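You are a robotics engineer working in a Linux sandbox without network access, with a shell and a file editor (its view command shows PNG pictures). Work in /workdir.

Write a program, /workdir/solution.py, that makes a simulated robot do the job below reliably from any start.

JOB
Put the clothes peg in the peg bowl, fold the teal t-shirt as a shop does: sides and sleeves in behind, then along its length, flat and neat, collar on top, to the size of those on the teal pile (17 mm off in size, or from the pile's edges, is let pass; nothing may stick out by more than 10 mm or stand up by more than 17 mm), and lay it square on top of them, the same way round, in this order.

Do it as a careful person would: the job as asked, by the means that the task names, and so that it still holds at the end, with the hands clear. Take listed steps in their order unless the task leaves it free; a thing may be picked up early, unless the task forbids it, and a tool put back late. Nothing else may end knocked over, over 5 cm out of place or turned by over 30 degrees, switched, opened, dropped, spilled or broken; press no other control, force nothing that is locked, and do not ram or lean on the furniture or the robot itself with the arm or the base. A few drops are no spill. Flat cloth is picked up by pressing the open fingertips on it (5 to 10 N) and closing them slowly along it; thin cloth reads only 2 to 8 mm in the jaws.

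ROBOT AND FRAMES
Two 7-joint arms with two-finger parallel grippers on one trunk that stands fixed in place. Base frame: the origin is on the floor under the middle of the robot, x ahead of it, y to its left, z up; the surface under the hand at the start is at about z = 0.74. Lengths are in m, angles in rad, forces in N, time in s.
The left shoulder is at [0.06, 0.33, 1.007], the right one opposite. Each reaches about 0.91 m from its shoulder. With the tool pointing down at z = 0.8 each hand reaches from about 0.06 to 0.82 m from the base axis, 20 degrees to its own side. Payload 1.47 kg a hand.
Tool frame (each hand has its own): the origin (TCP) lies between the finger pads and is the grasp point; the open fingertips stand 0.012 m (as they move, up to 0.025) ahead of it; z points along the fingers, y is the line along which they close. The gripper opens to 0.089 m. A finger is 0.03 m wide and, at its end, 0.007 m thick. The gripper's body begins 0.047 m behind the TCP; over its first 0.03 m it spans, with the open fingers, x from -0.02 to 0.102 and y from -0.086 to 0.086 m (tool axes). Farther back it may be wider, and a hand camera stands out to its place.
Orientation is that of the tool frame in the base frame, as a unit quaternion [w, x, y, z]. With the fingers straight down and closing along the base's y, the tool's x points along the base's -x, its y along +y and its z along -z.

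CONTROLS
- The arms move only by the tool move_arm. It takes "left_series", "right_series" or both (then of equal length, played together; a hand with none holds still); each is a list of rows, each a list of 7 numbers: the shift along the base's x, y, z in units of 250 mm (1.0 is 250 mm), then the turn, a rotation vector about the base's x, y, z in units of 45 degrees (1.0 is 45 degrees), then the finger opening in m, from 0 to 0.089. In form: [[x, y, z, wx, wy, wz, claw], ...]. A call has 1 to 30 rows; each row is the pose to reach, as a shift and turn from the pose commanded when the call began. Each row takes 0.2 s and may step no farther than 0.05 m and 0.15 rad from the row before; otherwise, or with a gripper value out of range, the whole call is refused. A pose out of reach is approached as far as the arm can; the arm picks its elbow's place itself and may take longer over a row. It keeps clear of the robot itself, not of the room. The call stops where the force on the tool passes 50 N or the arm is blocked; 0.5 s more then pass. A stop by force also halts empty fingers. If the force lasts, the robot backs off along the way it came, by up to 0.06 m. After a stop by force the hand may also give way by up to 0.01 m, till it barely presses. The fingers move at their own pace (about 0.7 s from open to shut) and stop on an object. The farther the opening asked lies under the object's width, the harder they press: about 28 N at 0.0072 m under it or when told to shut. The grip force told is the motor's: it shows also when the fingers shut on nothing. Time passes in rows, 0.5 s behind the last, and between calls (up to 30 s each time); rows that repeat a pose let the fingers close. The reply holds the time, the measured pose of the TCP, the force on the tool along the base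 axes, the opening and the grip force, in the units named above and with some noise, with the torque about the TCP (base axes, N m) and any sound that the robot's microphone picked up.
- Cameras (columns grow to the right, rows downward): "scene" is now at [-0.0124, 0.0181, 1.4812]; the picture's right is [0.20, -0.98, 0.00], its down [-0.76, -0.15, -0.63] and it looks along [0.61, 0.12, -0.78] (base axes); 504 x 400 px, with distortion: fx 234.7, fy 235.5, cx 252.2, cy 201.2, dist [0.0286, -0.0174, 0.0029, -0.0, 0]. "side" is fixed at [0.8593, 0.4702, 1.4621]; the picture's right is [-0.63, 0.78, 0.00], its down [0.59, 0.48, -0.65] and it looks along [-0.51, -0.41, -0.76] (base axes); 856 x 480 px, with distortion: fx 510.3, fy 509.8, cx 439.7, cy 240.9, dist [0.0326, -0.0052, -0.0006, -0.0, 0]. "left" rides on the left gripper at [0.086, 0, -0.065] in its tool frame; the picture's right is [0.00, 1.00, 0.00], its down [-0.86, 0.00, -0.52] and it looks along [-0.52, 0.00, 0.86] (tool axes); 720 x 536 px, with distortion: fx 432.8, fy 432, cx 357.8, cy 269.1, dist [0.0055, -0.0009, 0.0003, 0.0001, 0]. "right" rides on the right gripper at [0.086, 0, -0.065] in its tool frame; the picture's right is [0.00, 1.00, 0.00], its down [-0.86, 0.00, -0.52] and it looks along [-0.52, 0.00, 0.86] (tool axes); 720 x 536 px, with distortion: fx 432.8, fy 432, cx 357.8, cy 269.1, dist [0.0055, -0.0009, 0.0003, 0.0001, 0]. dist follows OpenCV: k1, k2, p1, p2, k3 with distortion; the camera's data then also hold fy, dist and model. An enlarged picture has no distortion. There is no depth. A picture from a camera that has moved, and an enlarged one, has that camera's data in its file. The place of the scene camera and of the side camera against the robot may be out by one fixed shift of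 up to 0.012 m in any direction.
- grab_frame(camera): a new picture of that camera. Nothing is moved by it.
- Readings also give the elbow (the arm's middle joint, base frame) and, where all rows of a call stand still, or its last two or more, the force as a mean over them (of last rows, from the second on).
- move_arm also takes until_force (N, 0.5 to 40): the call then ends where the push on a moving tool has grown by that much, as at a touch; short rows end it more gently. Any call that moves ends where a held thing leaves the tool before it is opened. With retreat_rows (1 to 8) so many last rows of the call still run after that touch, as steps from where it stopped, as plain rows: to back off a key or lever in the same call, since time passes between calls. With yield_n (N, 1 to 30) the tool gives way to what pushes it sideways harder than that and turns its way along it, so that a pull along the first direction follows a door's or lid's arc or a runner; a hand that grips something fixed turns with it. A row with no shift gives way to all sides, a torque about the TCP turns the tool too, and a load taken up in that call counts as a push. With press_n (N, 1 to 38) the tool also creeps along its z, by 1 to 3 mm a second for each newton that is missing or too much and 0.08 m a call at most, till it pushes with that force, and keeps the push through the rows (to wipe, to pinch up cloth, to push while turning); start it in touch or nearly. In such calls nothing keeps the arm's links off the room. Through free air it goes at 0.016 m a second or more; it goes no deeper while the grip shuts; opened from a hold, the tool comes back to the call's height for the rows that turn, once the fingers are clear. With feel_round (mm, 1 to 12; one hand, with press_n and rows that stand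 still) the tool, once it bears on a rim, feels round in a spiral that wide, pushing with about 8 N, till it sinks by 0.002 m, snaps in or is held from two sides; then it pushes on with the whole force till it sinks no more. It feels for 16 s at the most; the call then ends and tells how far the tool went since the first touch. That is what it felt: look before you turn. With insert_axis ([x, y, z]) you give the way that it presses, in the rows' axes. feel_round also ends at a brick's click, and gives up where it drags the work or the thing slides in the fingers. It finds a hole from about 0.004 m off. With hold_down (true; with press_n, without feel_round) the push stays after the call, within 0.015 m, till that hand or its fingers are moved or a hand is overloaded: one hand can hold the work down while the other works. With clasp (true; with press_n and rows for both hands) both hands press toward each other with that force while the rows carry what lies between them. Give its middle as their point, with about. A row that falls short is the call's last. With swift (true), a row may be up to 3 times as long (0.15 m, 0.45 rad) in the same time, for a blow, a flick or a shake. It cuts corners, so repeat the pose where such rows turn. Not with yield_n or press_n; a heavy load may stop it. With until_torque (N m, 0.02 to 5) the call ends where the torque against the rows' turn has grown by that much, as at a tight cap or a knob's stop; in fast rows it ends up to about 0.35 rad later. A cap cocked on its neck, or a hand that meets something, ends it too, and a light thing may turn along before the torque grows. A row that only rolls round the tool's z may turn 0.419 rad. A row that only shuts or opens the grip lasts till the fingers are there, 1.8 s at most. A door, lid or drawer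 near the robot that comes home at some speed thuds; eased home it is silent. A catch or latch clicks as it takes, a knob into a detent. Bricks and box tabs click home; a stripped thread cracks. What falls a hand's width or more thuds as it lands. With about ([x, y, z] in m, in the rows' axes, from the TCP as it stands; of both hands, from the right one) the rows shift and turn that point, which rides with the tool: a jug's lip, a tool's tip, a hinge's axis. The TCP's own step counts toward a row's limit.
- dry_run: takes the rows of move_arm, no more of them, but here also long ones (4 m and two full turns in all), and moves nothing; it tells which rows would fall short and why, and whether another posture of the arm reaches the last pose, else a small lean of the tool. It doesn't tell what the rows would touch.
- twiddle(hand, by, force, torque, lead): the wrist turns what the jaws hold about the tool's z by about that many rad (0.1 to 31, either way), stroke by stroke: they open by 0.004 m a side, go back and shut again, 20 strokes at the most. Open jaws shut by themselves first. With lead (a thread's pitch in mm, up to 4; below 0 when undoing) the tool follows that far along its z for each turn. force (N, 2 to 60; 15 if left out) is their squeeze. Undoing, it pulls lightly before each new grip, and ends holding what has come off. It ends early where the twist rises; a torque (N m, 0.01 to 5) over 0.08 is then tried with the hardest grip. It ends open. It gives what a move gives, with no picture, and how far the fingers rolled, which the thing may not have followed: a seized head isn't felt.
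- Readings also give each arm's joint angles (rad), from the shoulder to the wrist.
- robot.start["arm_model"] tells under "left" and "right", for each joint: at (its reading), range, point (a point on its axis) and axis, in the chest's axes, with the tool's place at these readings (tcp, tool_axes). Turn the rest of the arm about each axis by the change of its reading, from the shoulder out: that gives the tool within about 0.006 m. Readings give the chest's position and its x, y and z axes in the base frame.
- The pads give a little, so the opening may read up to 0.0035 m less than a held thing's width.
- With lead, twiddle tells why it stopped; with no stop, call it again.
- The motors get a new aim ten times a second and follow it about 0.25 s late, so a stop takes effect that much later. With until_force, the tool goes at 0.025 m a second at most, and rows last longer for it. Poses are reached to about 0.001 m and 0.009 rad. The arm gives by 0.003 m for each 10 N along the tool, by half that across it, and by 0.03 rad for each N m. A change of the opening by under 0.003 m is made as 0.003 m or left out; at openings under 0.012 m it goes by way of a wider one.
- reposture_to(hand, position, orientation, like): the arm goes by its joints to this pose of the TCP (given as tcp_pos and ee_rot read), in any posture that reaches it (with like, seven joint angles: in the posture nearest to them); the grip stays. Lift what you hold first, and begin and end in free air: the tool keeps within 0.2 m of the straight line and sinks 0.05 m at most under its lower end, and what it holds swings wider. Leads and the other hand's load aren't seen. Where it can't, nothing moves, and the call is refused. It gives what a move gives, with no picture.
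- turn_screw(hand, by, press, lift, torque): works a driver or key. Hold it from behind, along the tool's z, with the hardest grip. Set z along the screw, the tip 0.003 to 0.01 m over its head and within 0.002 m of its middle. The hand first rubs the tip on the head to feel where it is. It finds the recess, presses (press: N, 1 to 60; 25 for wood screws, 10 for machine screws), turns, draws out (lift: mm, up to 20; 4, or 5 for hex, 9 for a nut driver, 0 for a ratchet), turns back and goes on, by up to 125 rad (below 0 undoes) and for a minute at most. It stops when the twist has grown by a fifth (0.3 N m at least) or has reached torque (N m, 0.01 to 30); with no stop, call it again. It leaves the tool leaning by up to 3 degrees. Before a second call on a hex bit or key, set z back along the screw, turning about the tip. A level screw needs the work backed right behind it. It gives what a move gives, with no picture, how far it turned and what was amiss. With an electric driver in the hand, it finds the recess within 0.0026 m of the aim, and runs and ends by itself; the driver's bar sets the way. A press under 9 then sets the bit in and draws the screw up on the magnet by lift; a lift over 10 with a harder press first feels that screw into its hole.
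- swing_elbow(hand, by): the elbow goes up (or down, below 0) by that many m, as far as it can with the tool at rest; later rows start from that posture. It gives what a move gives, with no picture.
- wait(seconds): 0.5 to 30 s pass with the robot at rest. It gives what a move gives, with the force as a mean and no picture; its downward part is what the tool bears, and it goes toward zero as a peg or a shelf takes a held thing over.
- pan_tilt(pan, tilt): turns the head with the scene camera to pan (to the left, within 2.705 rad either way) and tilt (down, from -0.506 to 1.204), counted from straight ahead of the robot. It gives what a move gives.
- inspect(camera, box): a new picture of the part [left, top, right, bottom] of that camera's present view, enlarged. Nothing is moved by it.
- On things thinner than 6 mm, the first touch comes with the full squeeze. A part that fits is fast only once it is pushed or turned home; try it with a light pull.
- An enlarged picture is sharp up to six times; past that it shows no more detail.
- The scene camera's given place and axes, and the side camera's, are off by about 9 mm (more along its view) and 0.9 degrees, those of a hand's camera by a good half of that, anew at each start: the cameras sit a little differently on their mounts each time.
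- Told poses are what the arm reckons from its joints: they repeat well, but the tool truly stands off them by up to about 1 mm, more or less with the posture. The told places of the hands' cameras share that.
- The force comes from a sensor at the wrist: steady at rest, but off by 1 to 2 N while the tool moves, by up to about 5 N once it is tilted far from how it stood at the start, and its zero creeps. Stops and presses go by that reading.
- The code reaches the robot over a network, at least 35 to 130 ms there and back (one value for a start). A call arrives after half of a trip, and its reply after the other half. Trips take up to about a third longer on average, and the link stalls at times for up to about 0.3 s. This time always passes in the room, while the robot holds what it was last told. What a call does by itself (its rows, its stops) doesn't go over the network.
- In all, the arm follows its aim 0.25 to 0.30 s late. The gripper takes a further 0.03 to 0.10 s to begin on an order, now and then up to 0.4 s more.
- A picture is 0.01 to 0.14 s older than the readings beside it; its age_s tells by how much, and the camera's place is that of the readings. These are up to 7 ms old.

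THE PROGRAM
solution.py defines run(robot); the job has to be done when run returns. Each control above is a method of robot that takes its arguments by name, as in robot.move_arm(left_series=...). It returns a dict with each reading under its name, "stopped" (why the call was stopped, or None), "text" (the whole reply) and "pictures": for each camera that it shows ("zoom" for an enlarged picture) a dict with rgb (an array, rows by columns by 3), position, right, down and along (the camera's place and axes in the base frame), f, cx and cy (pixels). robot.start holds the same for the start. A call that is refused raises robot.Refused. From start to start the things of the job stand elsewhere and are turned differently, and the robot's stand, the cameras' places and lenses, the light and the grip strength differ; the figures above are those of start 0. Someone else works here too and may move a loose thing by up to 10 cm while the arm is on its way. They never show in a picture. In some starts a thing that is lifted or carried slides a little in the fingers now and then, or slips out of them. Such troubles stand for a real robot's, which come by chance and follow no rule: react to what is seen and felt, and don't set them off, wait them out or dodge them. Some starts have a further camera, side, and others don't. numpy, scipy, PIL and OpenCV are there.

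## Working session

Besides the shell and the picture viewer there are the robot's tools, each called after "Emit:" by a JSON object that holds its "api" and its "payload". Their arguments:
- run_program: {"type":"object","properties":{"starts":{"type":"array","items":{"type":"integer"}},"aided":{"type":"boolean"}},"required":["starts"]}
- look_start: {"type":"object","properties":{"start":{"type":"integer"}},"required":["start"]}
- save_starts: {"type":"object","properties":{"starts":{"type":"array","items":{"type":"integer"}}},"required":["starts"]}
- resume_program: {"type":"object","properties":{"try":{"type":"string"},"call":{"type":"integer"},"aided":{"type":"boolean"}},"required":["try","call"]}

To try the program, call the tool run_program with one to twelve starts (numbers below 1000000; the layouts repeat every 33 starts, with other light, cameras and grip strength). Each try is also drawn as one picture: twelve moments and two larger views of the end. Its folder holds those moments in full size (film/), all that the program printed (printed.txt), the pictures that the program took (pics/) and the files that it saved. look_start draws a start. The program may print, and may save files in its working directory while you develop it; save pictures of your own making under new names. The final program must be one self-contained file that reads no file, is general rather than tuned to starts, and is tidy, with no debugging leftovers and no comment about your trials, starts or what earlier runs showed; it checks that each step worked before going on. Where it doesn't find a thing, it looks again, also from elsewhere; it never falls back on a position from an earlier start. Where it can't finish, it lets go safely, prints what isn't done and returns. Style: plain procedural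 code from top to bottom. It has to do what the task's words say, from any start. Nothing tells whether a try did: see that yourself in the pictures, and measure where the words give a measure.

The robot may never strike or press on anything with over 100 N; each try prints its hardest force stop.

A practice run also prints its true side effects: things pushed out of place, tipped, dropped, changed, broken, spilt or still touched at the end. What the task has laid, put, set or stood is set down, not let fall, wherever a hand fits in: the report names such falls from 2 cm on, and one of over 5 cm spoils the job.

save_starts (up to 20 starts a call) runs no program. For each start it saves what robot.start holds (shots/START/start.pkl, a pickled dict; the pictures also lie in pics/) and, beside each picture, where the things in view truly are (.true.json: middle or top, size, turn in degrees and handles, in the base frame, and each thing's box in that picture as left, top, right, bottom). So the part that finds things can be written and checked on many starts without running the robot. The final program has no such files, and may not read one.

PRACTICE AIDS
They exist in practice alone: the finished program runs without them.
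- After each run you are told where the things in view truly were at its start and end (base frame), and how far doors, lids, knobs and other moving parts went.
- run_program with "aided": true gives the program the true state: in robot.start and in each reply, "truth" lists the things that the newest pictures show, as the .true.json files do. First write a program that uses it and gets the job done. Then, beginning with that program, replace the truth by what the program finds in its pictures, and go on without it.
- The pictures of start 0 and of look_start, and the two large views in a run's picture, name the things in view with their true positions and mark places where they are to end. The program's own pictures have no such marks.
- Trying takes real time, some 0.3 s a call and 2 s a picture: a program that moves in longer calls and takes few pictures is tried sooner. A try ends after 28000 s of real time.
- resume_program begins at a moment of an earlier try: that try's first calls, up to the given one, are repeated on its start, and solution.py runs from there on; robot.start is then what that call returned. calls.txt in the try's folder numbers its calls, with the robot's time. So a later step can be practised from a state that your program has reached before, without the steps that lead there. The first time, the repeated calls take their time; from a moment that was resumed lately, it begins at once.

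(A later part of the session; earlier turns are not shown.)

```bash
cd /workdir; cat src/c_calib.py src/d_cloth.py src/e_peg.py
```

```text
# ---------------------------------------------------------------- camera mounts

def ray_gaps(first, second, pixels1, pixels2):
    """By how much the rays through paired pixels miss each other at a likely height above the table."""
    gap, lower = (on_level(first, pixels1, height) - on_level(second, pixels2, height) for height in (0.03, 0.005))
    slope = np.column_stack([gap - lower, np.full(len(gap), 0.0003)])
    gap = np.column_stack([gap, np.zeros(len(gap))])
    return gap - slope * (np.sum(gap * slope, 1) / np.sum(slope ** 2, 1))[:, None]


def landmarks(view):
    """Distinct spots in a hand camera's picture that lie on or near the table."""
    grey = np.log(view.rgb.astype(np.float32).mean(2) + 10)
    grey = np.uint8(np.clip(128 + 250 * (grey - cv2.GaussianBlur(grey, (0, 0), 12)), 0, 255))
    spots, looks = cv2.SIFT_create(2500, contrastThreshold=0.025).detectAndCompute(grey, np.uint8(unhidden(view)))
    return np.array([spot.pt for spot in spots]), looks


def mount_error(views):
    """The shift and turn of a hand camera on its mount that make its pictures agree with each other."""
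    found, pairs = [landmarks(view) for view in views], []
    for i in range(len(views)):
        for j in range(i):
            matches = [(a.queryIdx, a.trainIdx) for a, b in cv2.BFMatcher().knnMatch(found[i][1], found[j][1], k=2)
                       if a.distance < 0.8 * b.distance]
            if matches:
                pixels = [found[k][0][index] for k, index in zip((i, j), np.transpose(matches))]
                near = length(on_level(views[i], pixels[0], 0.02) - on_level(views[j], pixels[1], 0.02)) < 0.05
                if near.any():
                    pairs.append((i, j, pixels[0][near], pixels[1][near]))
    if sum(len(pair[2]) for pair in pairs) < 30:
        return None

    def gaps(error):
        fixed = [remounted(view.camera, view.told, error) for view in views]
        return np.vstack([ray_gaps(fixed[i], fixed[j], a, b) for i, j, a, b in pairs])

    error, usual = np.zeros(6), np.repeat([0.004, 0.007], 3)
    for scale in (0.008, 0.004, 0.002, 0.001, 0.0007, 0.0007):
        weights = 1 / (1 + (length(gaps(error)) / scale) ** 2)
        error = least_squares(lambda e: np.append(gaps(e) * weights[:, None], 0.001 * e / usual), error, x_scale=usual).x
    return error if (weights > 0.5).sum() >= 20 and np.all(np.abs(error) < 4 * usual) else None


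# ---------------------------------------------------------------- seeing the shirt

def behind_pile(view, chart):
    """The cells of a map that the pile covers in this picture."""
    drop = view.place[2] - TABLE_Z
    return np.any([outside(ME.pile, chart.xy + (view.place[:2] - chart.xy) * height / drop) < 0.014
                   for height in (0, PILE_HEIGHT)], axis=0)


def shirt_in(chart, near):
    """The patch of teal cloth, with its print, that lies nearest to a spot."""
    cloth = ndimage.binary_fill_holes(closed(chart.teal | (opened(chart.white, 3) & grown(chart.teal, 4)), 1))
    cloth |= chart.white & ndimage.binary_fill_holes(closed(chart.teal, 0.03 / chart.cell))
    parts = blobs(opened(cloth, 0.003 / chart.cell), chart.cell, 0.004)
    return min(parts, key=lambda blob: np.percentile(length(chart.xy[blob] - near), 10)) if parts else None


def rough_shirt():
    """The shirt's middle as the head camera shows it."""
    for hand in HANDS:
        clear_way(hand)
    for _ in head_views():
        view = picture("scene")
        chart = plan_view(view, ME.table.frame[:2], 0.85, 0.004, 0.015)
        chart.teal &= (outside(ME.table, chart.xy) < 0.01) & (outside(ME.pile, chart.xy) > 0.035)
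        parts = blobs(opened(chart.teal, 2), chart.cell, 0.006)
        if parts:
            return chart.xy[parts[0]].mean(0)
    raise Unfinished("the shirt was not found")


def see_shirt(hand, near, yaw=None, height=0.5, thickness=0.004, whole=True):
    """A map of the shirt from as many pictures as it takes to show all of it, or None."""
    chart, spot = None, near
    for _ in range(4):
        view = look(hand, spot, yaw, height)
        new = plan_view(view, near, 0.6, 0.0015, thickness)
        new.teal &= ~behind_pile(view, new)
        new.white &= outside(ME.table, new.xy) < -0.012
        if chart is not None:
            for name in ("teal", "white", "bright", "seen"):
                setattr(new, name, np.where(chart.seen, getattr(chart, name), getattr(new, name)))
        chart = new
        chart.cloth = shirt_in(chart, near)
        if chart.cloth is None:
            return None
        cut = blobs(grown(chart.cloth, 4) & ~chart.seen, chart.cell, 0)
        if not cut or not whole:
            break
        spot = chart.xy[cut[0]].mean(0)
    chart.outline = border(chart, chart.cloth)
    chart.points = chart.xy[chart.cloth]
    return chart


def extreme(outline, heading, near=None, within=0.06):
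    """The outline's point that lies farthest along a heading, of all or of those round a spot."""
    if near is not None:
        gaps = length(outline - near)
        outline = outline[gaps < max(within, gaps.min() + 0.02)]
    depth = outline @ toward(heading)
    return outline[(depth > depth.max() - 0.002) & (length(outline - outline[depth.argmax()]) < 0.02)].mean(0)


def inward_at(shirt, tip, radius=0.04):
    return heading_of(shirt.points[length(shirt.points - tip) < radius].mean(0) - tip)


def inside_shape(half, points, margin=0.0):
    """How deep points lie inside a symmetric shape given by its left half, less a margin."""
    corners = np.array(half + [(along, -across) for along, across in half[::-1]], np.float32) * 1000
    flat = np.reshape(points, (-1, 2)) * 1000
    depth = [cv2.pointPolygonTest(corners, (float(u), float(v)), True) for u, v in flat]
    return np.reshape(depth, np.shape(points)[:-1]) / 1000 - margin


def find_hem(shirt, expected):
    """A free hem, as a square end of the right width: a frame from its middle into the shirt, or None."""
    best, hem = 0.022, None
    for heading in expected + np.arange(-20, 21, 10):
        corners = [extreme(shirt.outline, heading + 135 * side) for side in (1, -1)]
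        width = length(corners[0] - corners[1])
        frame = np.array([*np.mean(corners, 0), wrap(heading_of(corners[0] - corners[1]) - 90)])
        local = to_frame(frame, shirt.outline)
        along, across = local[local[:, 0] < 0.13].T
        misfit = np.minimum(np.abs(along), np.abs(np.abs(across) - width / 2)).mean() + 0.12 * abs(width - HEM_WIDTH)
        if misfit < best and abs(wrap(frame[2] - expected)) < 30:
            best, hem = misfit, frame
    note("hem", hem, best)
    return hem


def hem_corner(shirt, hem, side):
    return extreme(shirt.outline, hem[2] + 135 * side, to_world(hem, [0, side * HEM_WIDTH / 2]))


def unevenness(shirt, frame):
    """The area by which the cloth differs from a flat shirt in that frame; hem and sleeves may be turned in a little."""
    local, cloth = to_frame(frame, shirt.xy[::4, ::4]), shirt.cloth[::4, ::4]
    near = length(local - [0.22, 0]) < 0.42
    missing = (inside_shape(BODY_SHAPE, local[near], 0.012) > 0) & ~cloth[near] & (local[near, 0] > 0.045)
    extra = (inside_shape(SHIRT_SHAPE, local[near], -0.02) < 0) & cloth[near]
    return (missing.sum() + extra.sum()) * (4 * shirt.cell) ** 2


def true_axis(shirt, hem):
    """The frame of a flat shirt, set by the middle of its collar and by the middle between its sides."""
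    local = to_frame(hem, shirt.outline)
    low = [0.1, np.mean([edge_at(local, 1, along) - edge_at(local, -1, along) for along in (0.06, 0.1, 0.14)]) / 2]
    across = np.arange(-0.16, 0.16, 0.002)
    top = np.array([edge_at(local[:, ::-1], 1, spot, 0.002) for spot in across])
    fits = []
    for middle in np.arange(-0.07, 0.07, 0.001):
        near = np.abs(across - middle) < 0.085
        rest = top[near] - np.interp(np.abs(across[near] - middle), *NECK_SHAPE)
        line = np.polyfit(across[near] - middle, rest, 1)
        fits.append((np.abs(rest - np.polyval(line, across[near] - middle)).mean() + 0.01 * abs(middle), line[1], middle))
    misfit, *neck = min(fits)
    heading = hem[2] + heading_of(np.subtract(neck, low))
    note("neck", np.array(neck), misfit, heading - hem[2])
    return np.array([*(to_world(hem, neck) - SHIRT_SHAPE[-1][0] * toward(heading)), heading])


def edge_at(local, side, along, within=0.015):
    """How far an outline, given in a frame, stands out to one side at that place along the frame."""
    across = side * local[np.abs(local[:, 0] - along) < within, 1]
    return across.max() if len(across) else 0.0


# ---------------------------------------------------------------- choosing places

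def clearance(points):
    """How far points on the table are from the pile, the bowl and the table's edge."""
    return np.minimum(leeway(points), -outside(ME.table, points))


def best_place(footprint, reaches, headings, near=None):
    """The frame in which a footprint lies clearest and the hands get to their points with least strain.

    The footprint has rows (along, across, margin), reaches have (hand, along, across, easy distance).
    """
    spots = np.mgrid[0.1:0.95:0.01, -0.7:1.0:0.01].reshape(2, -1).T
    best, footprint = (np.inf, None), np.array(footprint)
    for heading in headings:
        turned = np.array([0, 0, heading])
        spans = np.array([distance(hand, spots + to_world(turned, point)) for hand, *point, _ in reaches])
        nearest = np.array([np.minimum(*(distance(hand, spots + to_world(turned, point)) for hand in HANDS))
                            for _, *point, _ in reaches])
        strain = np.maximum(spans - np.array([reach[3] for reach in reaches])[:, None], 0.28 - nearest)
        tried, strain = spots[strain.max(0) < 0.2], strain[:, strain.max(0) < 0.2]
        if not len(tried):
            continue
        cramp = footprint[:, 2] - clearance(tried[:, None] + to_world(turned, footprint[:, :2]))
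        cost = np.exp(strain / 0.03).sum(0) + np.exp(cramp.max(1) / 0.008)
        if near is not None:
            cost += 2 * length(tried - near[:2]) + 0.003 * abs(wrap(heading - near[2]))
        if cost.min() < best[0]:
            best = cost.min(), np.array([*tried[cost.argmin()], heading])
    return best[1]


def oblong(back, front, half, margin):
    return [(along, across, margin) for along in np.linspace(back, front, 8) for across in np.linspace(-half, half, 6)]


# ---------------------------------------------------------------- handling cloth

class Slipped(Exception):
    """The cloth is not in a hand that should hold it."""


def holds(hand):
    return ME.claw[hand] == 0 and 0.0012 < jaws(hand) < 0.02


def need_hold(*hands):
    if not all(holds(hand) for hand in hands):
        raise Slipped


def pinch_stance(hand, spot, inward, width):
    """The closing direction nearest to the one wished, and the tool's turn, with which the hand gets at a spot.

    Both fingertips have to stand on the table, so the tool may lean only across that direction.
    """
    veer, flip, lean = np.mgrid[-90:91:10, -90:91:180, -45:61:3].reshape(3, -1)
    closing = inward + veer
    turns = down(closing + flip, lean)
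    sides = [spot + toward(closing) * along + toward(closing + 90) * across
             for along in (0.04, 0.02 - width - 0.025) for across in (-0.016, 0.016)]
    cramp = np.maximum(0.008 - leeway(np.array(sides)), 0).max(0)
    backward = np.maximum(np.abs(wrap(closing + flip - bearing(hand, spot))) - 100, 0)
    cost = 3500 * (faults(hand, at(spot, 0.003), turns) + 2 * cramp) + np.abs(veer) + 0.6 * np.abs(lean) + 0.1 * backward
    return closing[cost.argmin()], turns[int(cost.argmin())]


def pinch(hand, edge, inward, bite=0.02, width=0.04, press=5, height=0.0, turn=None):
    """Set one fingertip on the cloth, that far in from its edge, and shut the other against it."""
    spot, closing = edge + 0.008 * toward(inward), inward
    if turn is None:
        spot += toward(inward) * np.clip(0.024 - leeway(spot), 0, 0.02)
        closing, turn = pinch_stance(hand, spot, inward, width)
    tip = at(spot, height + 0.009) + level(closing) * (bite - 0.008 - width / 2)
    turn = leaned(hand, tip, turn)
    travel(hand, tip + 0.11 * UP, turn)
    if not move({hand: [pose(tip + 0.05 * UP, turn, width), pose(tip + 0.008 * UP)]}):
        return False
    if press > 3:
        move({hand: [pose(at(tip, -0.008))]}, step=0.01, until_force=3.5)
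        tip = tip_of(hand)
    shutting = [pose(tip + level(closing) * (width - max(gap, 0.004)) / 2, claw=gap) for gap in np.linspace(width, 0, 5)[1:]]
    move({hand: [pose(tip)] * 3 + shutting}, press_n=press)
    return holds(hand)


def pinch_firmly(hand, edge, inward, bite=0.018, least=0.0019, **grip):
    """Pinch, and pinch again farther in till enough cloth is in the jaws."""
    for deeper in (0, 0.005, 0.012):
        if pinch(hand, edge + deeper / 2 * toward(inward), inward, bite + deeper / 2, **grip) and jaws(hand) > least:
            return
        let_go({hand: inward + 180})
    raise Slipped


def yaw_of(hand):
    """The heading of the hand's camera side, were its fingers swung straight down."""
    axis = turn_of(hand).apply(UP)
    return heading_of((swing(heading_of(axis), -lean_of(turn_of(hand), heading_of(axis))) * turn_of(hand)).apply([1, 0, 0]))


def reaching(hand, xy, height, turn=None, claw=None):
    """A way point with the tool turned as given, or in line with the arm, and leaned as reach asks."""
    tip = at(xy, height)
    return pose(tip, leaned(hand, tip, turn or down(bearing(hand, tip))), claw)


def pair_ways(frame, span, path, turns=None):
    """Way points for both hands side by side, from rows of (along, height, tilt of the tips ahead)."""
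    ways = {}
    for hand in HANDS:
        spots = [to_world(frame, [along, SIDE[hand] * span / 2]) for along, _, _ in path]
        turn = turns[hand] if turns else down(bearing(hand, spots[-1]))
        ways[hand] = [reaching(hand, spot, height, swing(frame[2], tilt) * turn)
                      for spot, (_, height, tilt) in zip(spots, path)]
    return ways


def let_go(headings, claw=0.03):
    """Open on the spot and draw the fingers off the cloth, each hand toward its heading."""
    ways = {}
    for hand, heading in headings.items():
        tip, turn, away = tip_of(hand), turn_of(hand), level(heading)
        clear = tip + 0.015 * away - 0.04 * turn.apply(UP)
        ways[hand] = [pose(point, leaned(hand, point, turn), claw) for point in
                      (tip + 0.005 * (away + UP), tip + 0.009 * (away + UP), clear, clear + 0.07 * UP)]
    move(ways, step=0.025)


# ---------------------------------------------------------------- survey

def head_views():
    """Turn the head to one view of the table after another."""
    pan, tilt = ME.robot.start["head pan, tilt"]
    for turn, nod in ((0, 0), (-0.35, 0), (0.35, 0), (0, 0.2)):
        command("pan_tilt", pan=float(pan + turn), tilt=float(min(tilt + nod, 1.2)))
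        yield


def head_survey():
    """The table and roughly where the things on it are, as the head camera shows them."""
    for _ in head_views():
        view = picture("scene")
        low, high = (plan_view(view, (0.7, 0.2), 1.2, 0.004, height) for height in (0.0, 0.04))
        table = find_table(low)
        bowl, patch = (None, None) if table is None else (find_bowl(high, table), find_print(high, table))
        if bowl is not None and patch is not None:
            return table, bowl, patch.mean(0)
    raise Unfinished("the table with the bowl and the pile was not found")


def calibrate(hand, spot):
    """Work out how the hand's camera sits from pictures of one spot, and return these corrected."""
    spot = spot + (SHOULDER[hand][:2] - spot) * max(0, 1 - 0.58 / distance(hand, spot))
    frame, views = np.array([*spot, bearing(hand, spot)]), []
    stands = (((0, 0.07), -65, 0.40), ((-0.13, 0), 0, 0.52), ((0, -0.07), 65, 0.40), ((0.04, 0), 0, 0.32),
              ((-0.05, 0.1), -30, 0.45), ((-0.05, -0.1), 30, 0.45))
    for offset, yaw, height in stands:
        views.append(look(hand, to_world(frame, offset), frame[2] + yaw, height))
        error = mount_error(views) if len(views) >= 4 else None
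        if error is not None:
            ME.mount[hand] = error
            break
    return [remounted(hand, view.told, ME.mount.get(hand, np.zeros(6))) for view in views]


def true_front(table, views):
    """The table, moved so that its front edge lies where the hand cameras show it."""
    points = []
    for view in views:
        chart = plan_view(view, view.place[:2], 0.5, 0.003)
        wood = opened(chart.wood, 4)
        edge = wood & grown(opened(chart.seen & ~chart.wood & (chart.green < 0.3), 6), 2)
        local = to_frame(table.frame, chart.xy[edge])
        points.append(local[np.abs(local[:, 0] + table.size[0] / 2) < 0.04])
    along, across = np.vstack(points).T
    if len(along) < 100:
        return table
    offset, slope = least_squares(lambda line: np.append(line[0] + line[1] * across - along, 0.1 * line[1]),
                                  [np.median(along), 0], loss="cauchy", f_scale=0.003).x
    front = np.array([*to_world(table.frame, [offset, 0]), table.frame[2] - np.degrees(slope)])
    return box([*to_world(front, [table.size[0] / 2, 0]), front[2]], table.size)


def nearer_hand(*points):
    return min(HANDS, key=lambda hand: max(max(distance(hand, p), 1.0 - distance(hand, p) * 1.2) for p in points))


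def square_up(outline, heading):
    """The box round an oblong outline, turned to lie along its two long sides."""
    area = smallest_box(outline, heading)
    local = to_frame(area.frame, outline)
    sides = [local[(np.abs(local[:, 0]) < 0.33 * area.size[0]) & (side * local[:, 1] > 0)] for side in (1, -1)]
    frame = area.frame + [0, 0, np.degrees(np.mean([np.polyfit(*side.T, 1)[0] for side in sides]))]
    local = to_frame(frame, outline)
    return box([*to_world(frame, (local.max(0) + local.min(0)) / 2), frame[2]], np.ptp(local, axis=0))


def measure_pile(near):
    """The top shirt of the pile as a box, headed from its print toward its collar."""
    for attempt in range(5):
        hand = nearer_hand(near)
        view = look(hand, near, None, 0.40 + 0.02 * attempt)
        chart = plan_view(view, near, 0.35, 0.001, PILE_HEIGHT - 0.008)
        patch = find_print(chart, box([*near, 0], [0.5, 0.5]))
        if patch is None:
            near = head_survey()[2]
            continue
        spot = patch.mean(0)
        axis = np.linalg.eigh(np.cov(patch.T))[1][:, 1]
        guess = max((box([*(spot + 0.072 * way), heading_of(way)], [0.22, 0.18]) for way in (axis, -axis)),
                    key=lambda area: chart.teal[outside(area, chart.xy) < 0].mean())
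        cloth = opened(closed(chart.teal | chart.white, 2) & (outside(guess, chart.xy) < 0.016), 7)
        pile = square_up(border(chart, blobs(cloth, chart.cell, 0)[0]), guess.frame[2])
        if length(pile.frame[:2] - near) < 0.035 and chart.seen[outside(pile, chart.xy) < 0.004].all():
            return pile
        near = pile.frame[:2]
    raise Unfinished("the pile could not be measured")


def survey():
    for hand in HANDS:
        park(hand)
    table, ME.bowl, patch = head_survey()
    views = calibrate("right", (patch + ME.bowl) / 2)
    park("right")
    views += calibrate("left", patch + [0, 0.12])
    park("left")
    ME.table = true_front(table, views)
    ME.pile = measure_pile(patch + 0.07 * toward(table.frame[2]))


# ---------------------------------------------------------------- the peg

def clear_way(hand):
    """Park the other hand unless it stands parked."""
    if length(tip_of(other(hand))[:2] - parking(other(hand))) > 0.03:
        park(other(hand))


def spot_bowl(hand):
    """Look at the bowl from above, note its place, and tell whether the peg lies in it."""
    for _ in range(3):
        view = look(hand, ME.bowl - 0.03 * toward(bearing(hand, ME.bowl)), None, 0.38)
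        middle = find_bowl(plan_view(view, ME.bowl, 0.25, 0.0015, BOWL_HEIGHT), ME.table)
        if middle is not None:
            ME.bowl = middle
            chart = plan_view(view, middle, 0.06, 0.001, 0.012)
            inside = length(chart.xy - middle) < 0.044
            wooden = inside & (chart.blue < np.percentile(chart.blue[inside], 70) - 0.3)
            return bool(blobs(closed(wooden, 3), chart.cell, 0.0003))
        park(hand)
        ME.bowl = head_survey()[1]
    raise Unfinished("the bowl was not found")


def spot_peg(misses):
    """Where the peg lies: from the head camera, or from the hands' cameras once that has misled or shows none."""
    for hand in HANDS:
        clear_way(hand)
    peg = None
    if len(misses) % 2 == 0:
        peg = find_peg(plan_view(picture("scene"), ME.table.frame[:2], 0.85, 0.003, 0.006), ME.table, ME.bowl, misses)
    for hand, spot in (("right", (0.42, -0.05)), ("left", (0.42, 0.3)), ("right", (0.5, -0.45)), ("left", (0.5, 0.65))):
        if peg is None:
            clear_way(hand)
            peg = find_peg(plan_view(look(hand, np.array(spot)), spot, 0.45, 0.002, 0.006), ME.table, ME.bowl, misses)
    return peg


def pick_peg(hand, peg, misses):
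    """Take the peg across its middle, looking at it once more from close above."""
    for _ in range(4):
        spot = peg.frame[:2]
        turn = leaned(hand, at(spot, 0.003), down(easy_yaw(hand, spot, peg.frame[2])))
        travel(hand, at(spot, 0.13), turn)
        peg = find_peg(plan_view(picture(hand), spot, 0.16, 0.001, 0.008), ME.table, ME.bowl)
        if peg is None:
            misses.append(spot)
            return False
        if length(peg.frame[:2] - spot) < 0.03:
            break
    spot = peg.frame[:2]
    turn = leaned(hand, at(spot, 0.003), down(easy_yaw(hand, spot, peg.frame[2])))
    move({hand: [pose(at(spot, 0.08), turn, 0.036), pose(at(spot, 0.03))]})
    move({hand: [pose(at(spot, 0.0035))]}, step=0.015, until_force=6)
    if tip_of(hand)[2] < TABLE_Z + 0.008:
        move({hand: [pose(claw=0.0)]})
    move({hand: [pose(at(spot, 0.085))]})
    return ME.claw[hand] == 0 and 0.008 < jaws(hand) < 0.024


def set_in_bowl(hand):
    """Carry the held peg over the bowl, lower it till it touches and let go."""
    for _ in range(3):
        spot = ME.bowl
        turn = leaned(hand, at(spot, 0.005), down(bearing(hand, spot)))
        move({hand: [pose(at(spot, 0.085), turn)]})
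        middle = find_bowl(plan_view(picture(hand), spot, 0.2, 0.0015, BOWL_HEIGHT), ME.table)
        ME.bowl = middle if middle is not None else head_survey()[1]
        if length(ME.bowl - spot) < 0.02:
            break
    if jaws(hand) > 0.008:
        move({hand: [pose(at(ME.bowl, 0.085)), pose(at(ME.bowl, 0.055))]})
        move({hand: [pose(at(ME.bowl, 0.003))]}, step=0.02, until_force=3)
        move({hand: [pose(claw=0.028)]})
        move({hand: [pose(at(ME.bowl, 0.13))]})


def stow_peg():
    misses = []
    for _ in range(8):
        peg = spot_peg(misses)
        misses = [] if peg is None else misses
        hand = nearer_hand(ME.bowl, ME.bowl if peg is None else peg.frame[:2])
        clear_way(hand)
        if spot_bowl(hand):
            return
        if peg is not None and pick_peg(hand, peg, misses):
            set_in_bowl(hand)
            if spot_bowl(hand):
                return
        if ME.claw[hand] < OPEN:
            move({hand: [pose(claw=OPEN)]})
        park(hand)
    raise Unfinished("the peg is not in the bowl")
```

```bash
cd /workdir; cat src/f_unfold.py src/g_fold.py
```

```text
# ---------------------------------------------------------------- spreading the shirt

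def find_shirt():
    """Look for the shirt wherever it lies, and map it from above."""
    for _ in range(3):
        middle = rough_shirt()
        shirt = see_shirt("left" if distance("left", middle) < 0.8 else nearer_hand(middle), middle)
        if shirt is not None:
            return shirt
    raise Unfinished("the shirt was not found")


def shows_print(shirt, hem):
    chest = outside(box([*to_world(hem, [0.22, 0]), hem[2]], [0.2, 0.2]), shirt.xy) < 0
    return opened(shirt.white & chest & ~grown(~shirt.cloth, 6), 2).sum() * shirt.cell ** 2 > 0.001


def take_tips(tips, inwards, **grip):
    """Pinch a tip of the shirt with each hand; gives their yaws, counted from the way in which the pair faces."""
    order = sorted(HANDS, key=lambda hand: -tips[hand][0])
    clear_way(order[0])
    for hand in order:
        pinch_firmly(hand, tips[hand], inwards[hand], **grip)
    return {hand: yaw_of(hand) - heading_of(tips["left"] - tips["right"]) + 90 for hand in HANDS}


def pull_taut(frame, spans, turns, hang):
    """Draw the hands apart till the cloth between them pulls; gives the span at which it just does."""
    pulls = []
    for span in spans:
        move(pair_ways(frame, span, hang, turns))
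        pulls.append((force_on("right") - force_on("left"))[:2] @ toward(frame[2] + 90))
        if pulls[-1] > np.median(pulls[:-1] or pulls) + 1.3:
            return span - 0.005
    return spans[-1]


def lay_down(place, spans, depth, yaws):
    """Hang the shirt from both hands, lay it toward the robot and let go, the hands either side of a place."""
    hang, turns = [(0.6 * depth, depth + 0.05, 20)], {hand: down(place[2] + yaws[hand]) for hand in HANDS}
    move({hand: [reaching(hand, tip_of(hand), 0.2, turn_of(hand))] for hand in HANDS})
    move(pair_ways(place, spans[0], [(0.5 * depth, 0.8 * depth, 10)] + hang, turns))
    need_hold(*HANDS)
    span = pull_taut(place, spans, turns, hang)
    move(pair_ways(place, span, [(depth - 0.01, depth + 0.03, 30)], turns), step=0.03)
    command("wait", seconds=0.6)
    path = [(depth - 0.025, depth - 0.01, 30), (0.8 * depth, 0.82 * depth, 30),
            (0.49 * depth, 0.47 * depth, 30), (0.10, 0.08, 35), (0.04, 0.025, 35), (0, 0.008, 35)]
    move(pair_ways(place, span, path, turns), step=0.035)
    need_hold(*HANDS)
    let_go({hand: place[2] + 140 * SIDE[hand] for hand in HANDS})


def lay_place(footprint, half, depth, pinches, headings):
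    """Where to lay the shirt down, given the places at which the hands are to pinch it next."""
    reaches = [(hand, along, SIDE[hand] * half, easy) for hand in HANDS for along, easy in ((0, 0.68), (depth, 0.83))]
    return best_place(footprint, reaches + [(*point, 0.68 + 0.05 * (depth > 0.4)) for point in pinches], headings)


def flat_place():
    sleeves = [(along, side * across, 0.0) for side in (1, -1) for along, across in ((0.33, 0.22), (0.24, 0.195), (0.39, 0.2))]
    return lay_place(oblong(-0.01, 0.44, 0.16, 0.018) + sleeves, 0.145, 0.45, [(hand, 0.33, 0.1 * SIDE[hand]) for hand in HANDS], np.arange(-40, 41, 5))


def trail(hand, side):
    """Lift the cloth that a hand holds and trail it along the table toward one side; gives that lane."""
    ahead = HANDS[side < 0]
    reaches = [(other(ahead), 0, 0, 0.6), (hand, 0, 0, 0.72), (hand, 0.48, 0, 0.7), (ahead, 0.48, 0, 0.6)]
    lane = best_place(oblong(-0.02, 0.4, 0.09, 0.03) + oblong(0.4, 0.5, 0.03, 0.05), reaches, side * np.arange(45, 136, 15))
    tip = tip_of(hand)
    middle = (tip[:2] + to_world(lane, [0.1, 0])) / 2
    move({hand: [reaching(hand, spot, max(height, tip[2] - TABLE_Z), down(yaw_of(hand))) for spot, height in
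                 ((tip, 0.1), (middle, 0.35), (middle, 0.55), (to_world(lane, [-0.03, 0]), 0.56))]})
    need_hold(hand)
    move({hand: [reaching(hand, to_world(lane, [along, 0]), height)
                 for along, height in ((-0.01, 0.5), (0.1, 0.39), (0.3, 0.18), (0.43, 0.05), (0.48, 0.012))]}, step=0.035)
    let_go({hand: lane[2]})
    return lane


def string_out(shirt, heading):
    """Take the shirt by the tip that lies toward a heading, and trail it to the right."""
    tip = extreme(shirt.outline, heading)
    hand = "left" if distance("left", tip) < 0.84 else nearer_hand(tip)
    clear_way(hand)
    pinch_firmly(hand, tip, inward_at(shirt, tip), 0.022, height=0.012)
    return trail(hand, -1)


def lay_by_ends(shirt, tips):
    """Lay the shirt down by two far ends; where these are its sleeves, its hem comes to lie free at the far side."""
    yaws = take_tips(tips, {hand: inward_at(shirt, tips[hand], 0.035) for hand in HANDS}, height=0.01)
    cloth = oblong(0.03, 0.31, 0.165, 0.025) + oblong(0.27, 0.31, 0.165, 0.06)
    place = lay_place(cloth + oblong(0.045, 0.12, 0.25, 0.04), 0.22, 0.32,
                      [(hand, 0.3, 0.15 * SIDE[hand]) for hand in HANDS], np.arange(-50, 51, 10))
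    lay_down(place, np.arange(0.36, 0.53, 0.015), 0.32, yaws)
    return place


def lay_by_hem(hem, corners, place):
    slants = {hand: wrap(heading_of(corners[other(hand)] - corners[hand]) - hem[2]) / 2 for hand in HANDS}
    yaws = take_tips(corners, {hand: hem[2] + slants[hand] for hand in HANDS}, bite=HEM_BITE)
    lay_down(place, np.arange(0.255, 0.315, 0.01), 0.45, yaws)


def uncrossed(first, second):
    """Two tips shared out to the hands, or None where the arms would not reach them side by side."""
    tips = dict(zip(HANDS, sorted((first, second), key=lambda tip: -tip[1])))
    handy = abs(heading_of(tips["left"] - tips["right"]) - 90) < 68
    return tips if handy and all(distance(hand, tips[hand]) < 0.87 for hand in HANDS) else None


def farthest_tips(shirt, laid):
    """Of a shirt that was laid by its ends: the tip that hung lowest, and the end that is farther from it."""
    deep = extreme(shirt.outline, laid[2])
    return deep, max((extreme(shirt.outline, laid[2] + 110 * side) for side in (1, -1)), key=lambda end: length(end - deep))


def spread_shirt():
    """Work on the shirt till it lies flat on its face, hem toward the robot; gives its map and frame.

    The heap is strung out, laid by its two ends till the hem lies free, and then laid by the hem.
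    """
    place, step, laid, repeats, heaps = flat_place(), None, None, 0, 0
    for _ in range(ROUNDS):
        shirt, last, tips = find_shirt(), step, None
        hem = find_hem(shirt, place[2] if last == "hem" else laid[2] + 180) if last in ("hem", "ends") else None
        spread = last == "hem" and hem is not None
        face_up = spread and shows_print(shirt, hem)
        frame = true_axis(shirt, hem) if spread else None
        note("spread", last, repeats, face_up, None if frame is None else unevenness(shirt, frame))
        if last == "string":
            step, tips = "ends", uncrossed(extreme(shirt.outline, laid[2]), extreme(shirt.outline, laid[2] + 180))
        elif spread and not face_up and unevenness(shirt, frame) < 0.002:
            return shirt, frame
        elif hem is not None and not face_up:
            step, tips = "hem", uncrossed(hem_corner(shirt, hem, 1), hem_corner(shirt, hem, -1))
        elif last == "ends":
            step, tips = "ends", uncrossed(*farthest_tips(shirt, laid))
        repeats = repeats + 1 if step == last else 1
        try:
            if tips is None or repeats > 3:
                heaps = 0 if spread else heaps + 1
                heading = hem[2] + (75 if face_up else -75) if spread else -40 + 137 * max(heaps - 2, 0)
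                step, laid = "string", string_out(shirt, heading)
            elif step == "ends":
                laid = lay_by_ends(shirt, tips)
            else:
                lay_by_hem(hem, tips, place)
        except Slipped:
            laid = set_down()
            step = None if laid is None else "string"
    raise Unfinished("the shirt could not be spread flat")


def set_down():
    """After a slip, trail what a hand still holds toward its own side; gives that lane, if any."""
    keeper = next((hand for hand in HANDS if holds(hand)), None)
    for hand in HANDS:
        if hand != keeper:
            let_go({hand: 90 * SIDE[hand]}, 0.05)
            park(hand)
    try:
        return None if keeper is None else trail(keeper, SIDE[keeper])
    except Slipped:
        return set_down()


# ---------------------------------------------------------------- folding

def fold_over(frame, side, edge, goal):
    """Pinch an edge of the cloth, carry it over in an arc and set it down at a goal; both are given in the frame."""
    edge, goal = to_world(frame, [edge, goal])
    hand, way = nearer_hand(edge, goal), frame[2] - 90 * side
    clear_way(hand)
    pinch_firmly(hand, edge, way, 0.02, 0.0014)
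    start, turn = tip_of(hand)[:2], down(yaw_of(hand))
    goal = goal - toward(way) * np.clip((start - edge) @ toward(way) - 0.017, -0.01, 0.02)
    parts = np.arange(1, 7) / 6
    arc = [reaching(hand, start + (goal - start) * (part + (1 - np.cos(np.pi * part)) / 2) / 2,
                    ARC * length(goal - start) * np.sin(np.pi * part) + 0.022 * part, swing(way, -35 * part) * turn)
           for part in parts]
    move({hand: arc}, step=0.03)
    let_go({hand: way}, 0.026)


def see_in_frame(frame):
    """The shirt's outline in a frame of its own, from the hand that gets over it best."""
    middle = to_world(frame, [0.22, 0])
    hand = nearer_hand(middle)
    clear_way(hand)
    shirt = see_shirt(hand, middle, None, 0.5, 0.008)
    if shirt is None:
        raise Slipped
    return to_frame(frame, shirt.outline)


def open_sleeves(shirt, frame):
    """Draw out a sleeve that lies bunched; gives the shirt's map and frame afterwards."""
    for side in (1, -1):
        flat = to_frame(frame, shirt.outline)
        cuff = extreme(flat[(flat[:, 0] > 0.26) & (flat[:, 0] < 0.37)], 90 * side)
        note("cuff", side, cuff)
        if side * cuff[1] < 0.212:
            edge, goal = to_world(frame, [cuff, [(cuff[0] + 0.3) / 2, 0.235 * side]])
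            hand, way = nearer_hand(edge, goal), frame[2] + 90 * side
            clear_way(hand)
            if leeway(goal) > 0.02 and pinch(hand, edge, way + 180, 0.018):
                start, turn = tip_of(hand)[:2], turn_of(hand)
                move({hand: [reaching(hand, start + (goal - edge) * part, height, turn)
                             for part, height in ((0.2, 0.025), (0.8, 0.025), (1, 0.008))]}, step=0.02)
            let_go({hand: way}, 0.026)
            shirt = find_shirt()
            frame = true_axis(shirt, frame)
    return shirt, frame


def fold_side(frame, flat, side, widen):
    """Fold one side in by the corner of its hem, and then by its sleeve; gives the outline that is left."""
    hem = flat[side * flat[:, 1] > 0.11, 0].min()
    corner = np.array([hem + 0.014, side * edge_at(flat, side, hem + 0.03)])
    tip = extreme(flat[(flat[:, 0] > 0.27) & (flat[:, 0] < (0.315 if HEM_FIRST else 0.29))], 90 * side)
    corner_goal = [corner[0] + HEM_SHIFT, side * (2 * (HEM_HALF_WIDTH + widen[0]) + 0.012) - corner[1]]
    tip_goal = [tip[0] + SHIFT, side * (2 * (HALF_WIDTH + widen[1]) + 0.003) - tip[1]]
    if HEM_FIRST:
        fold_over(frame, side, corner, corner_goal)
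        outline, neck = see_in_frame(frame), [0.43, 0.05 * side]
        sleeve = outline[(outline[:, 0] > 0.15) & (side * outline[:, 1] > 0.1)]
        moved = sleeve[np.argmin(np.abs(length(sleeve - neck) - length(tip - neck)) + 0.15 * length(sleeve - tip))]
        fold_over(frame, side, moved, tip_goal)
    else:
        fold_over(frame, side, tip, tip_goal)
        outline = see_in_frame(frame)
        note("half", side, np.array([edge_at(outline, side, along) for along in (0.04, 0.1, 0.17, 0.24, 0.31, 0.38)]))
        corner = extreme(outline[outline[:, 0] < 0.13], 110 * side)
        if side * corner[1] > 0.099:
            fold_over(frame, side, corner + [0.008, 0], corner_goal)
    outline = see_in_frame(frame)
    note("side", side, tip, widen, np.array([edge_at(o, -side, 0.12) for o in (flat, outline)]), np.array([edge_at(outline, side, along) for along in (0.04, 0.1, 0.17, 0.24, 0.31, 0.38)]))
    return outline


def measure(expected, thickness=0.012):
    """The folded shirt on the table as a box, headed like the box that is expected."""
    hand = nearer_hand(expected.frame[:2])
    clear_way(hand)
    shirt = see_shirt(hand, expected.frame[:2], None, 0.28 + expected.size[0] / 2, thickness)
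    if shirt is None:
        raise Slipped
    found = square_up(shirt.outline, expected.frame[2])
    found.fill = len(shirt.points) * shirt.cell ** 2 / found.size.prod()
    found.outline = shirt.outline
    note("box", found.frame, found.size, found.fill)
    return found


def slide(start, goal, height=0.0, lengthwise=False):
    """Rest the open fingers on the middle of the folded shirt, and shift and turn it from one frame to another."""
    hand = nearer_hand(start[:2], goal[:2])
    clear_way(hand)
    angle = 1.06 * (goal[2] - start[2])
    yaw = (easy_yaw(hand, goal, goal[2] + 90) if lengthwise else bearing(hand, goal)) - angle / 2
    turn = leaned(hand, at(max(start, goal, key=lambda frame: distance(hand, frame)), height + 0.02), down(yaw))
    travel(hand, at(start, height + 0.13), turn)
    move({hand: [pose(at(start, height + 0.05), turn, 0.085)]})
    move({hand: [pose(at(start, height - 0.01))]}, step=0.01, until_force=2.5)
    tip = at(goal, tip_of(hand)[2] - TABLE_Z)
    move({hand: [pose(tip)] + [pose(tip, leaned(hand, tip, down(yaw + angle * part))) for part in (0.5, 1)]}, step=0.012)
    move({hand: [pose(tip + 0.07 * UP, leaned(hand, tip + 0.07 * UP, turn_of(hand)))]})


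def bring_to(folded, goal, slides):
    """Slide the folded shirt to a frame on the table; gives its box there."""
    for _ in range(slides):
        if length(goal[:2] - folded.frame[:2]) < 0.025 and abs(goal[2] - folded.frame[2]) < 12:
            break
        slide(folded.frame, goal, 0, folded.size[0] > 0.3)
        folded = measure(box(goal, folded.size))
    return folded


def side_by_side(heading, across=None):
    """Turns for two hands that work close together: jaws closing along a heading, wrists leaning apart.

    Their cameras face outward, but for a hand that reaches far across and so has to lean low.
    """
    return {hand: down(heading - 90 * SIDE[hand], 28) if hand == across else down(heading + 90 * SIDE[hand], -15)
            for hand in HANDS}


def pinch_both(folded, end, span, turns, **grip):
    """Pinch the folded shirt with both hands, either side of a frame that stands at one of its ends."""
    clear_way("right")
    local, outward = to_frame(end, folded.outline), np.sign(-to_frame(end, folded.frame)[0])
    for hand in HANDS[::-1]:
        across = SIDE[hand] * span / 2
        along = outward * (edge_at(local[:, ::-1] + [0, 0.1 * outward], outward, across, 0.005) - 0.1)
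        pinch_firmly(hand, to_world(end, [along, across]), folded.frame[2], press=7, turn=turns[hand], **grip)


def fold_length(strip):
    """Carry the hem over to the collar with both hands; gives the packet's box, headed toward the collar."""
    half, span = strip.size[0] / 2, 0.084
    reaches = [(hand, along, SIDE[hand] * 0.05, easy) for hand in HANDS for along, easy in ((-half, 0.66), (half - 0.04, 0.76))]
    strip = bring_to(strip, best_place(oblong(-half, half, 0.1, 0.02), reaches, [strip.frame[2]], strip.frame), 1)
    scan('s', box([*to_world(strip.frame, [0.1, 0]), strip.frame[2]], [0.22, 0.18]))
    hem = np.array([*to_world(strip.frame, [-strip.size[0] / 2, 0]), strip.frame[2]])
    end = 2 * (strip.size[0] - TOP) - 0.03
    far = max(HANDS, key=lambda hand: distance(hand, to_world(hem, [end, 0])))
    turns = side_by_side(hem[2], far if distance(far, to_world(hem, [end, 0.05 * SIDE[far]])) > 0.76 else None)
    pinch_both(strip, hem, span, turns, bite=0.028, least=0.0022, width=0.05, height=0.012)
    arc = [(0.02 + (end - 0.02) * (part + (1 - np.cos(np.pi * part)) / 2) / 2,
            0.275 * end * np.sin(np.pi * part) + 0.035 * part, -20 * part) for part in np.arange(1, 9) / 8]
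    move(pair_ways(hem, span, arc, turns), step=0.03)
    need_hold(*HANDS)
    let_go({hand: hem[2] for hand in HANDS}, 0.035)
    return measure(box([*to_world(hem, [0.75 * strip.size[0], 0]), hem[2]], [0.22, 0.18]), 0.018)


def fold_shirt(shirt, frame):
    shirt, frame = open_sleeves(shirt, frame)
    outline = fold_side(frame, to_frame(frame, shirt.outline), -1, np.zeros(2))
    lacks = [HEM_HALF_WIDTH - 0.003 - edge_at(outline, -1, 0.06), HALF_WIDTH - 0.003 - edge_at(outline, -1, 0.32)]
    fold_side(frame, outline, 1, np.clip(lacks, -0.012, 0.025))
    return fold_length(measure(box([*to_world(frame, [0.22, 0]), frame[2]], [0.44, 0.18])))


# ---------------------------------------------------------------- onto the pile

def turn_round(packet):
    """Slide the packet to where both hands reach it, and turn it till its collar points at the robot."""
    ring = [(*(0.15 * toward(heading)), 0.005) for heading in range(0, 360, 20)]
    reaches = [(hand, 0.1, SIDE[hand] * 0.06, 0.64) for hand in HANDS]
    place = best_place(ring, reaches, np.arange(-30, 31, 10), packet.frame)
    return bring_to(packet, place + [0, 0, 180 if packet.frame[2] > place[2] else -180], 3)


def lay_on_pile(packet):
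    """Lift the packet by its fold with both hands and lay it over, face up, on the pile."""
    span = 0.124
    fold = np.array([*to_world(packet.frame, [-packet.size[0] / 2, 0]), wrap(packet.frame[2] + 180)])
    pinch_both(packet, fold, span, side_by_side(fold[2]), bite=BITE, least=0.0028, width=0.055, height=0.03)
    move(pair_ways(fold, span, [(-0.03, 0.06, 0), (-0.1, 0.18, 0), (-0.16, 0.31, 0)], side_by_side(fold[2])), step=0.03)
    need_hold(*HANDS)
    near = np.array([*to_world(ME.pile.frame, [-ME.pile.size[0] / 2, 0]), ME.pile.frame[2]])
    turns = side_by_side(near[2])
    move(pair_ways(near, span, [(0.235, PILE_HEIGHT + 0.28, 0)], turns), step=0.03)
    need_hold(*HANDS)
    command("wait", seconds=0.6)
    path = [(0.235, 0.232, 0), (0.195, 0.196, 10), (0.125, 0.143, 20), (0.065, 0.081, 30), (0.03, 0.035, 35), (0.015, 0.018, 35)]
    move(pair_ways(near, span, [(along, PILE_HEIGHT + height, tilt) for along, height, tilt in path], turns), step=0.025)
    let_go({hand: near[2] + 180 for hand in HANDS}, 0.035)


def pat(area, spots, height, force):
    """Press on the folded shirt with the fingertips, at spots given in its frame."""
    hand = nearer_hand(area.frame[:2])
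    clear_way(hand)
    yaw = easy_yaw(hand, area.frame, area.frame[2])
    travel(hand, *reaching(hand, area.frame, height + 0.1, down(yaw))[:2])
    for spot in to_world(area.frame, spots):
        move({hand: [reaching(hand, spot, height + 0.052, down(yaw), 0.03), reaching(hand, spot, height + 0.035, down(yaw))]})
        move({hand: [reaching(hand, spot, height + 0.005, down(yaw))]}, step=0.01, until_force=force)
        note("pat", to_frame(area.frame, spot), tip_of(hand)[2] - TABLE_Z - height, force_on(hand)[2])
        move({hand: [reaching(hand, spot, height + 0.052, down(yaw))]})
```

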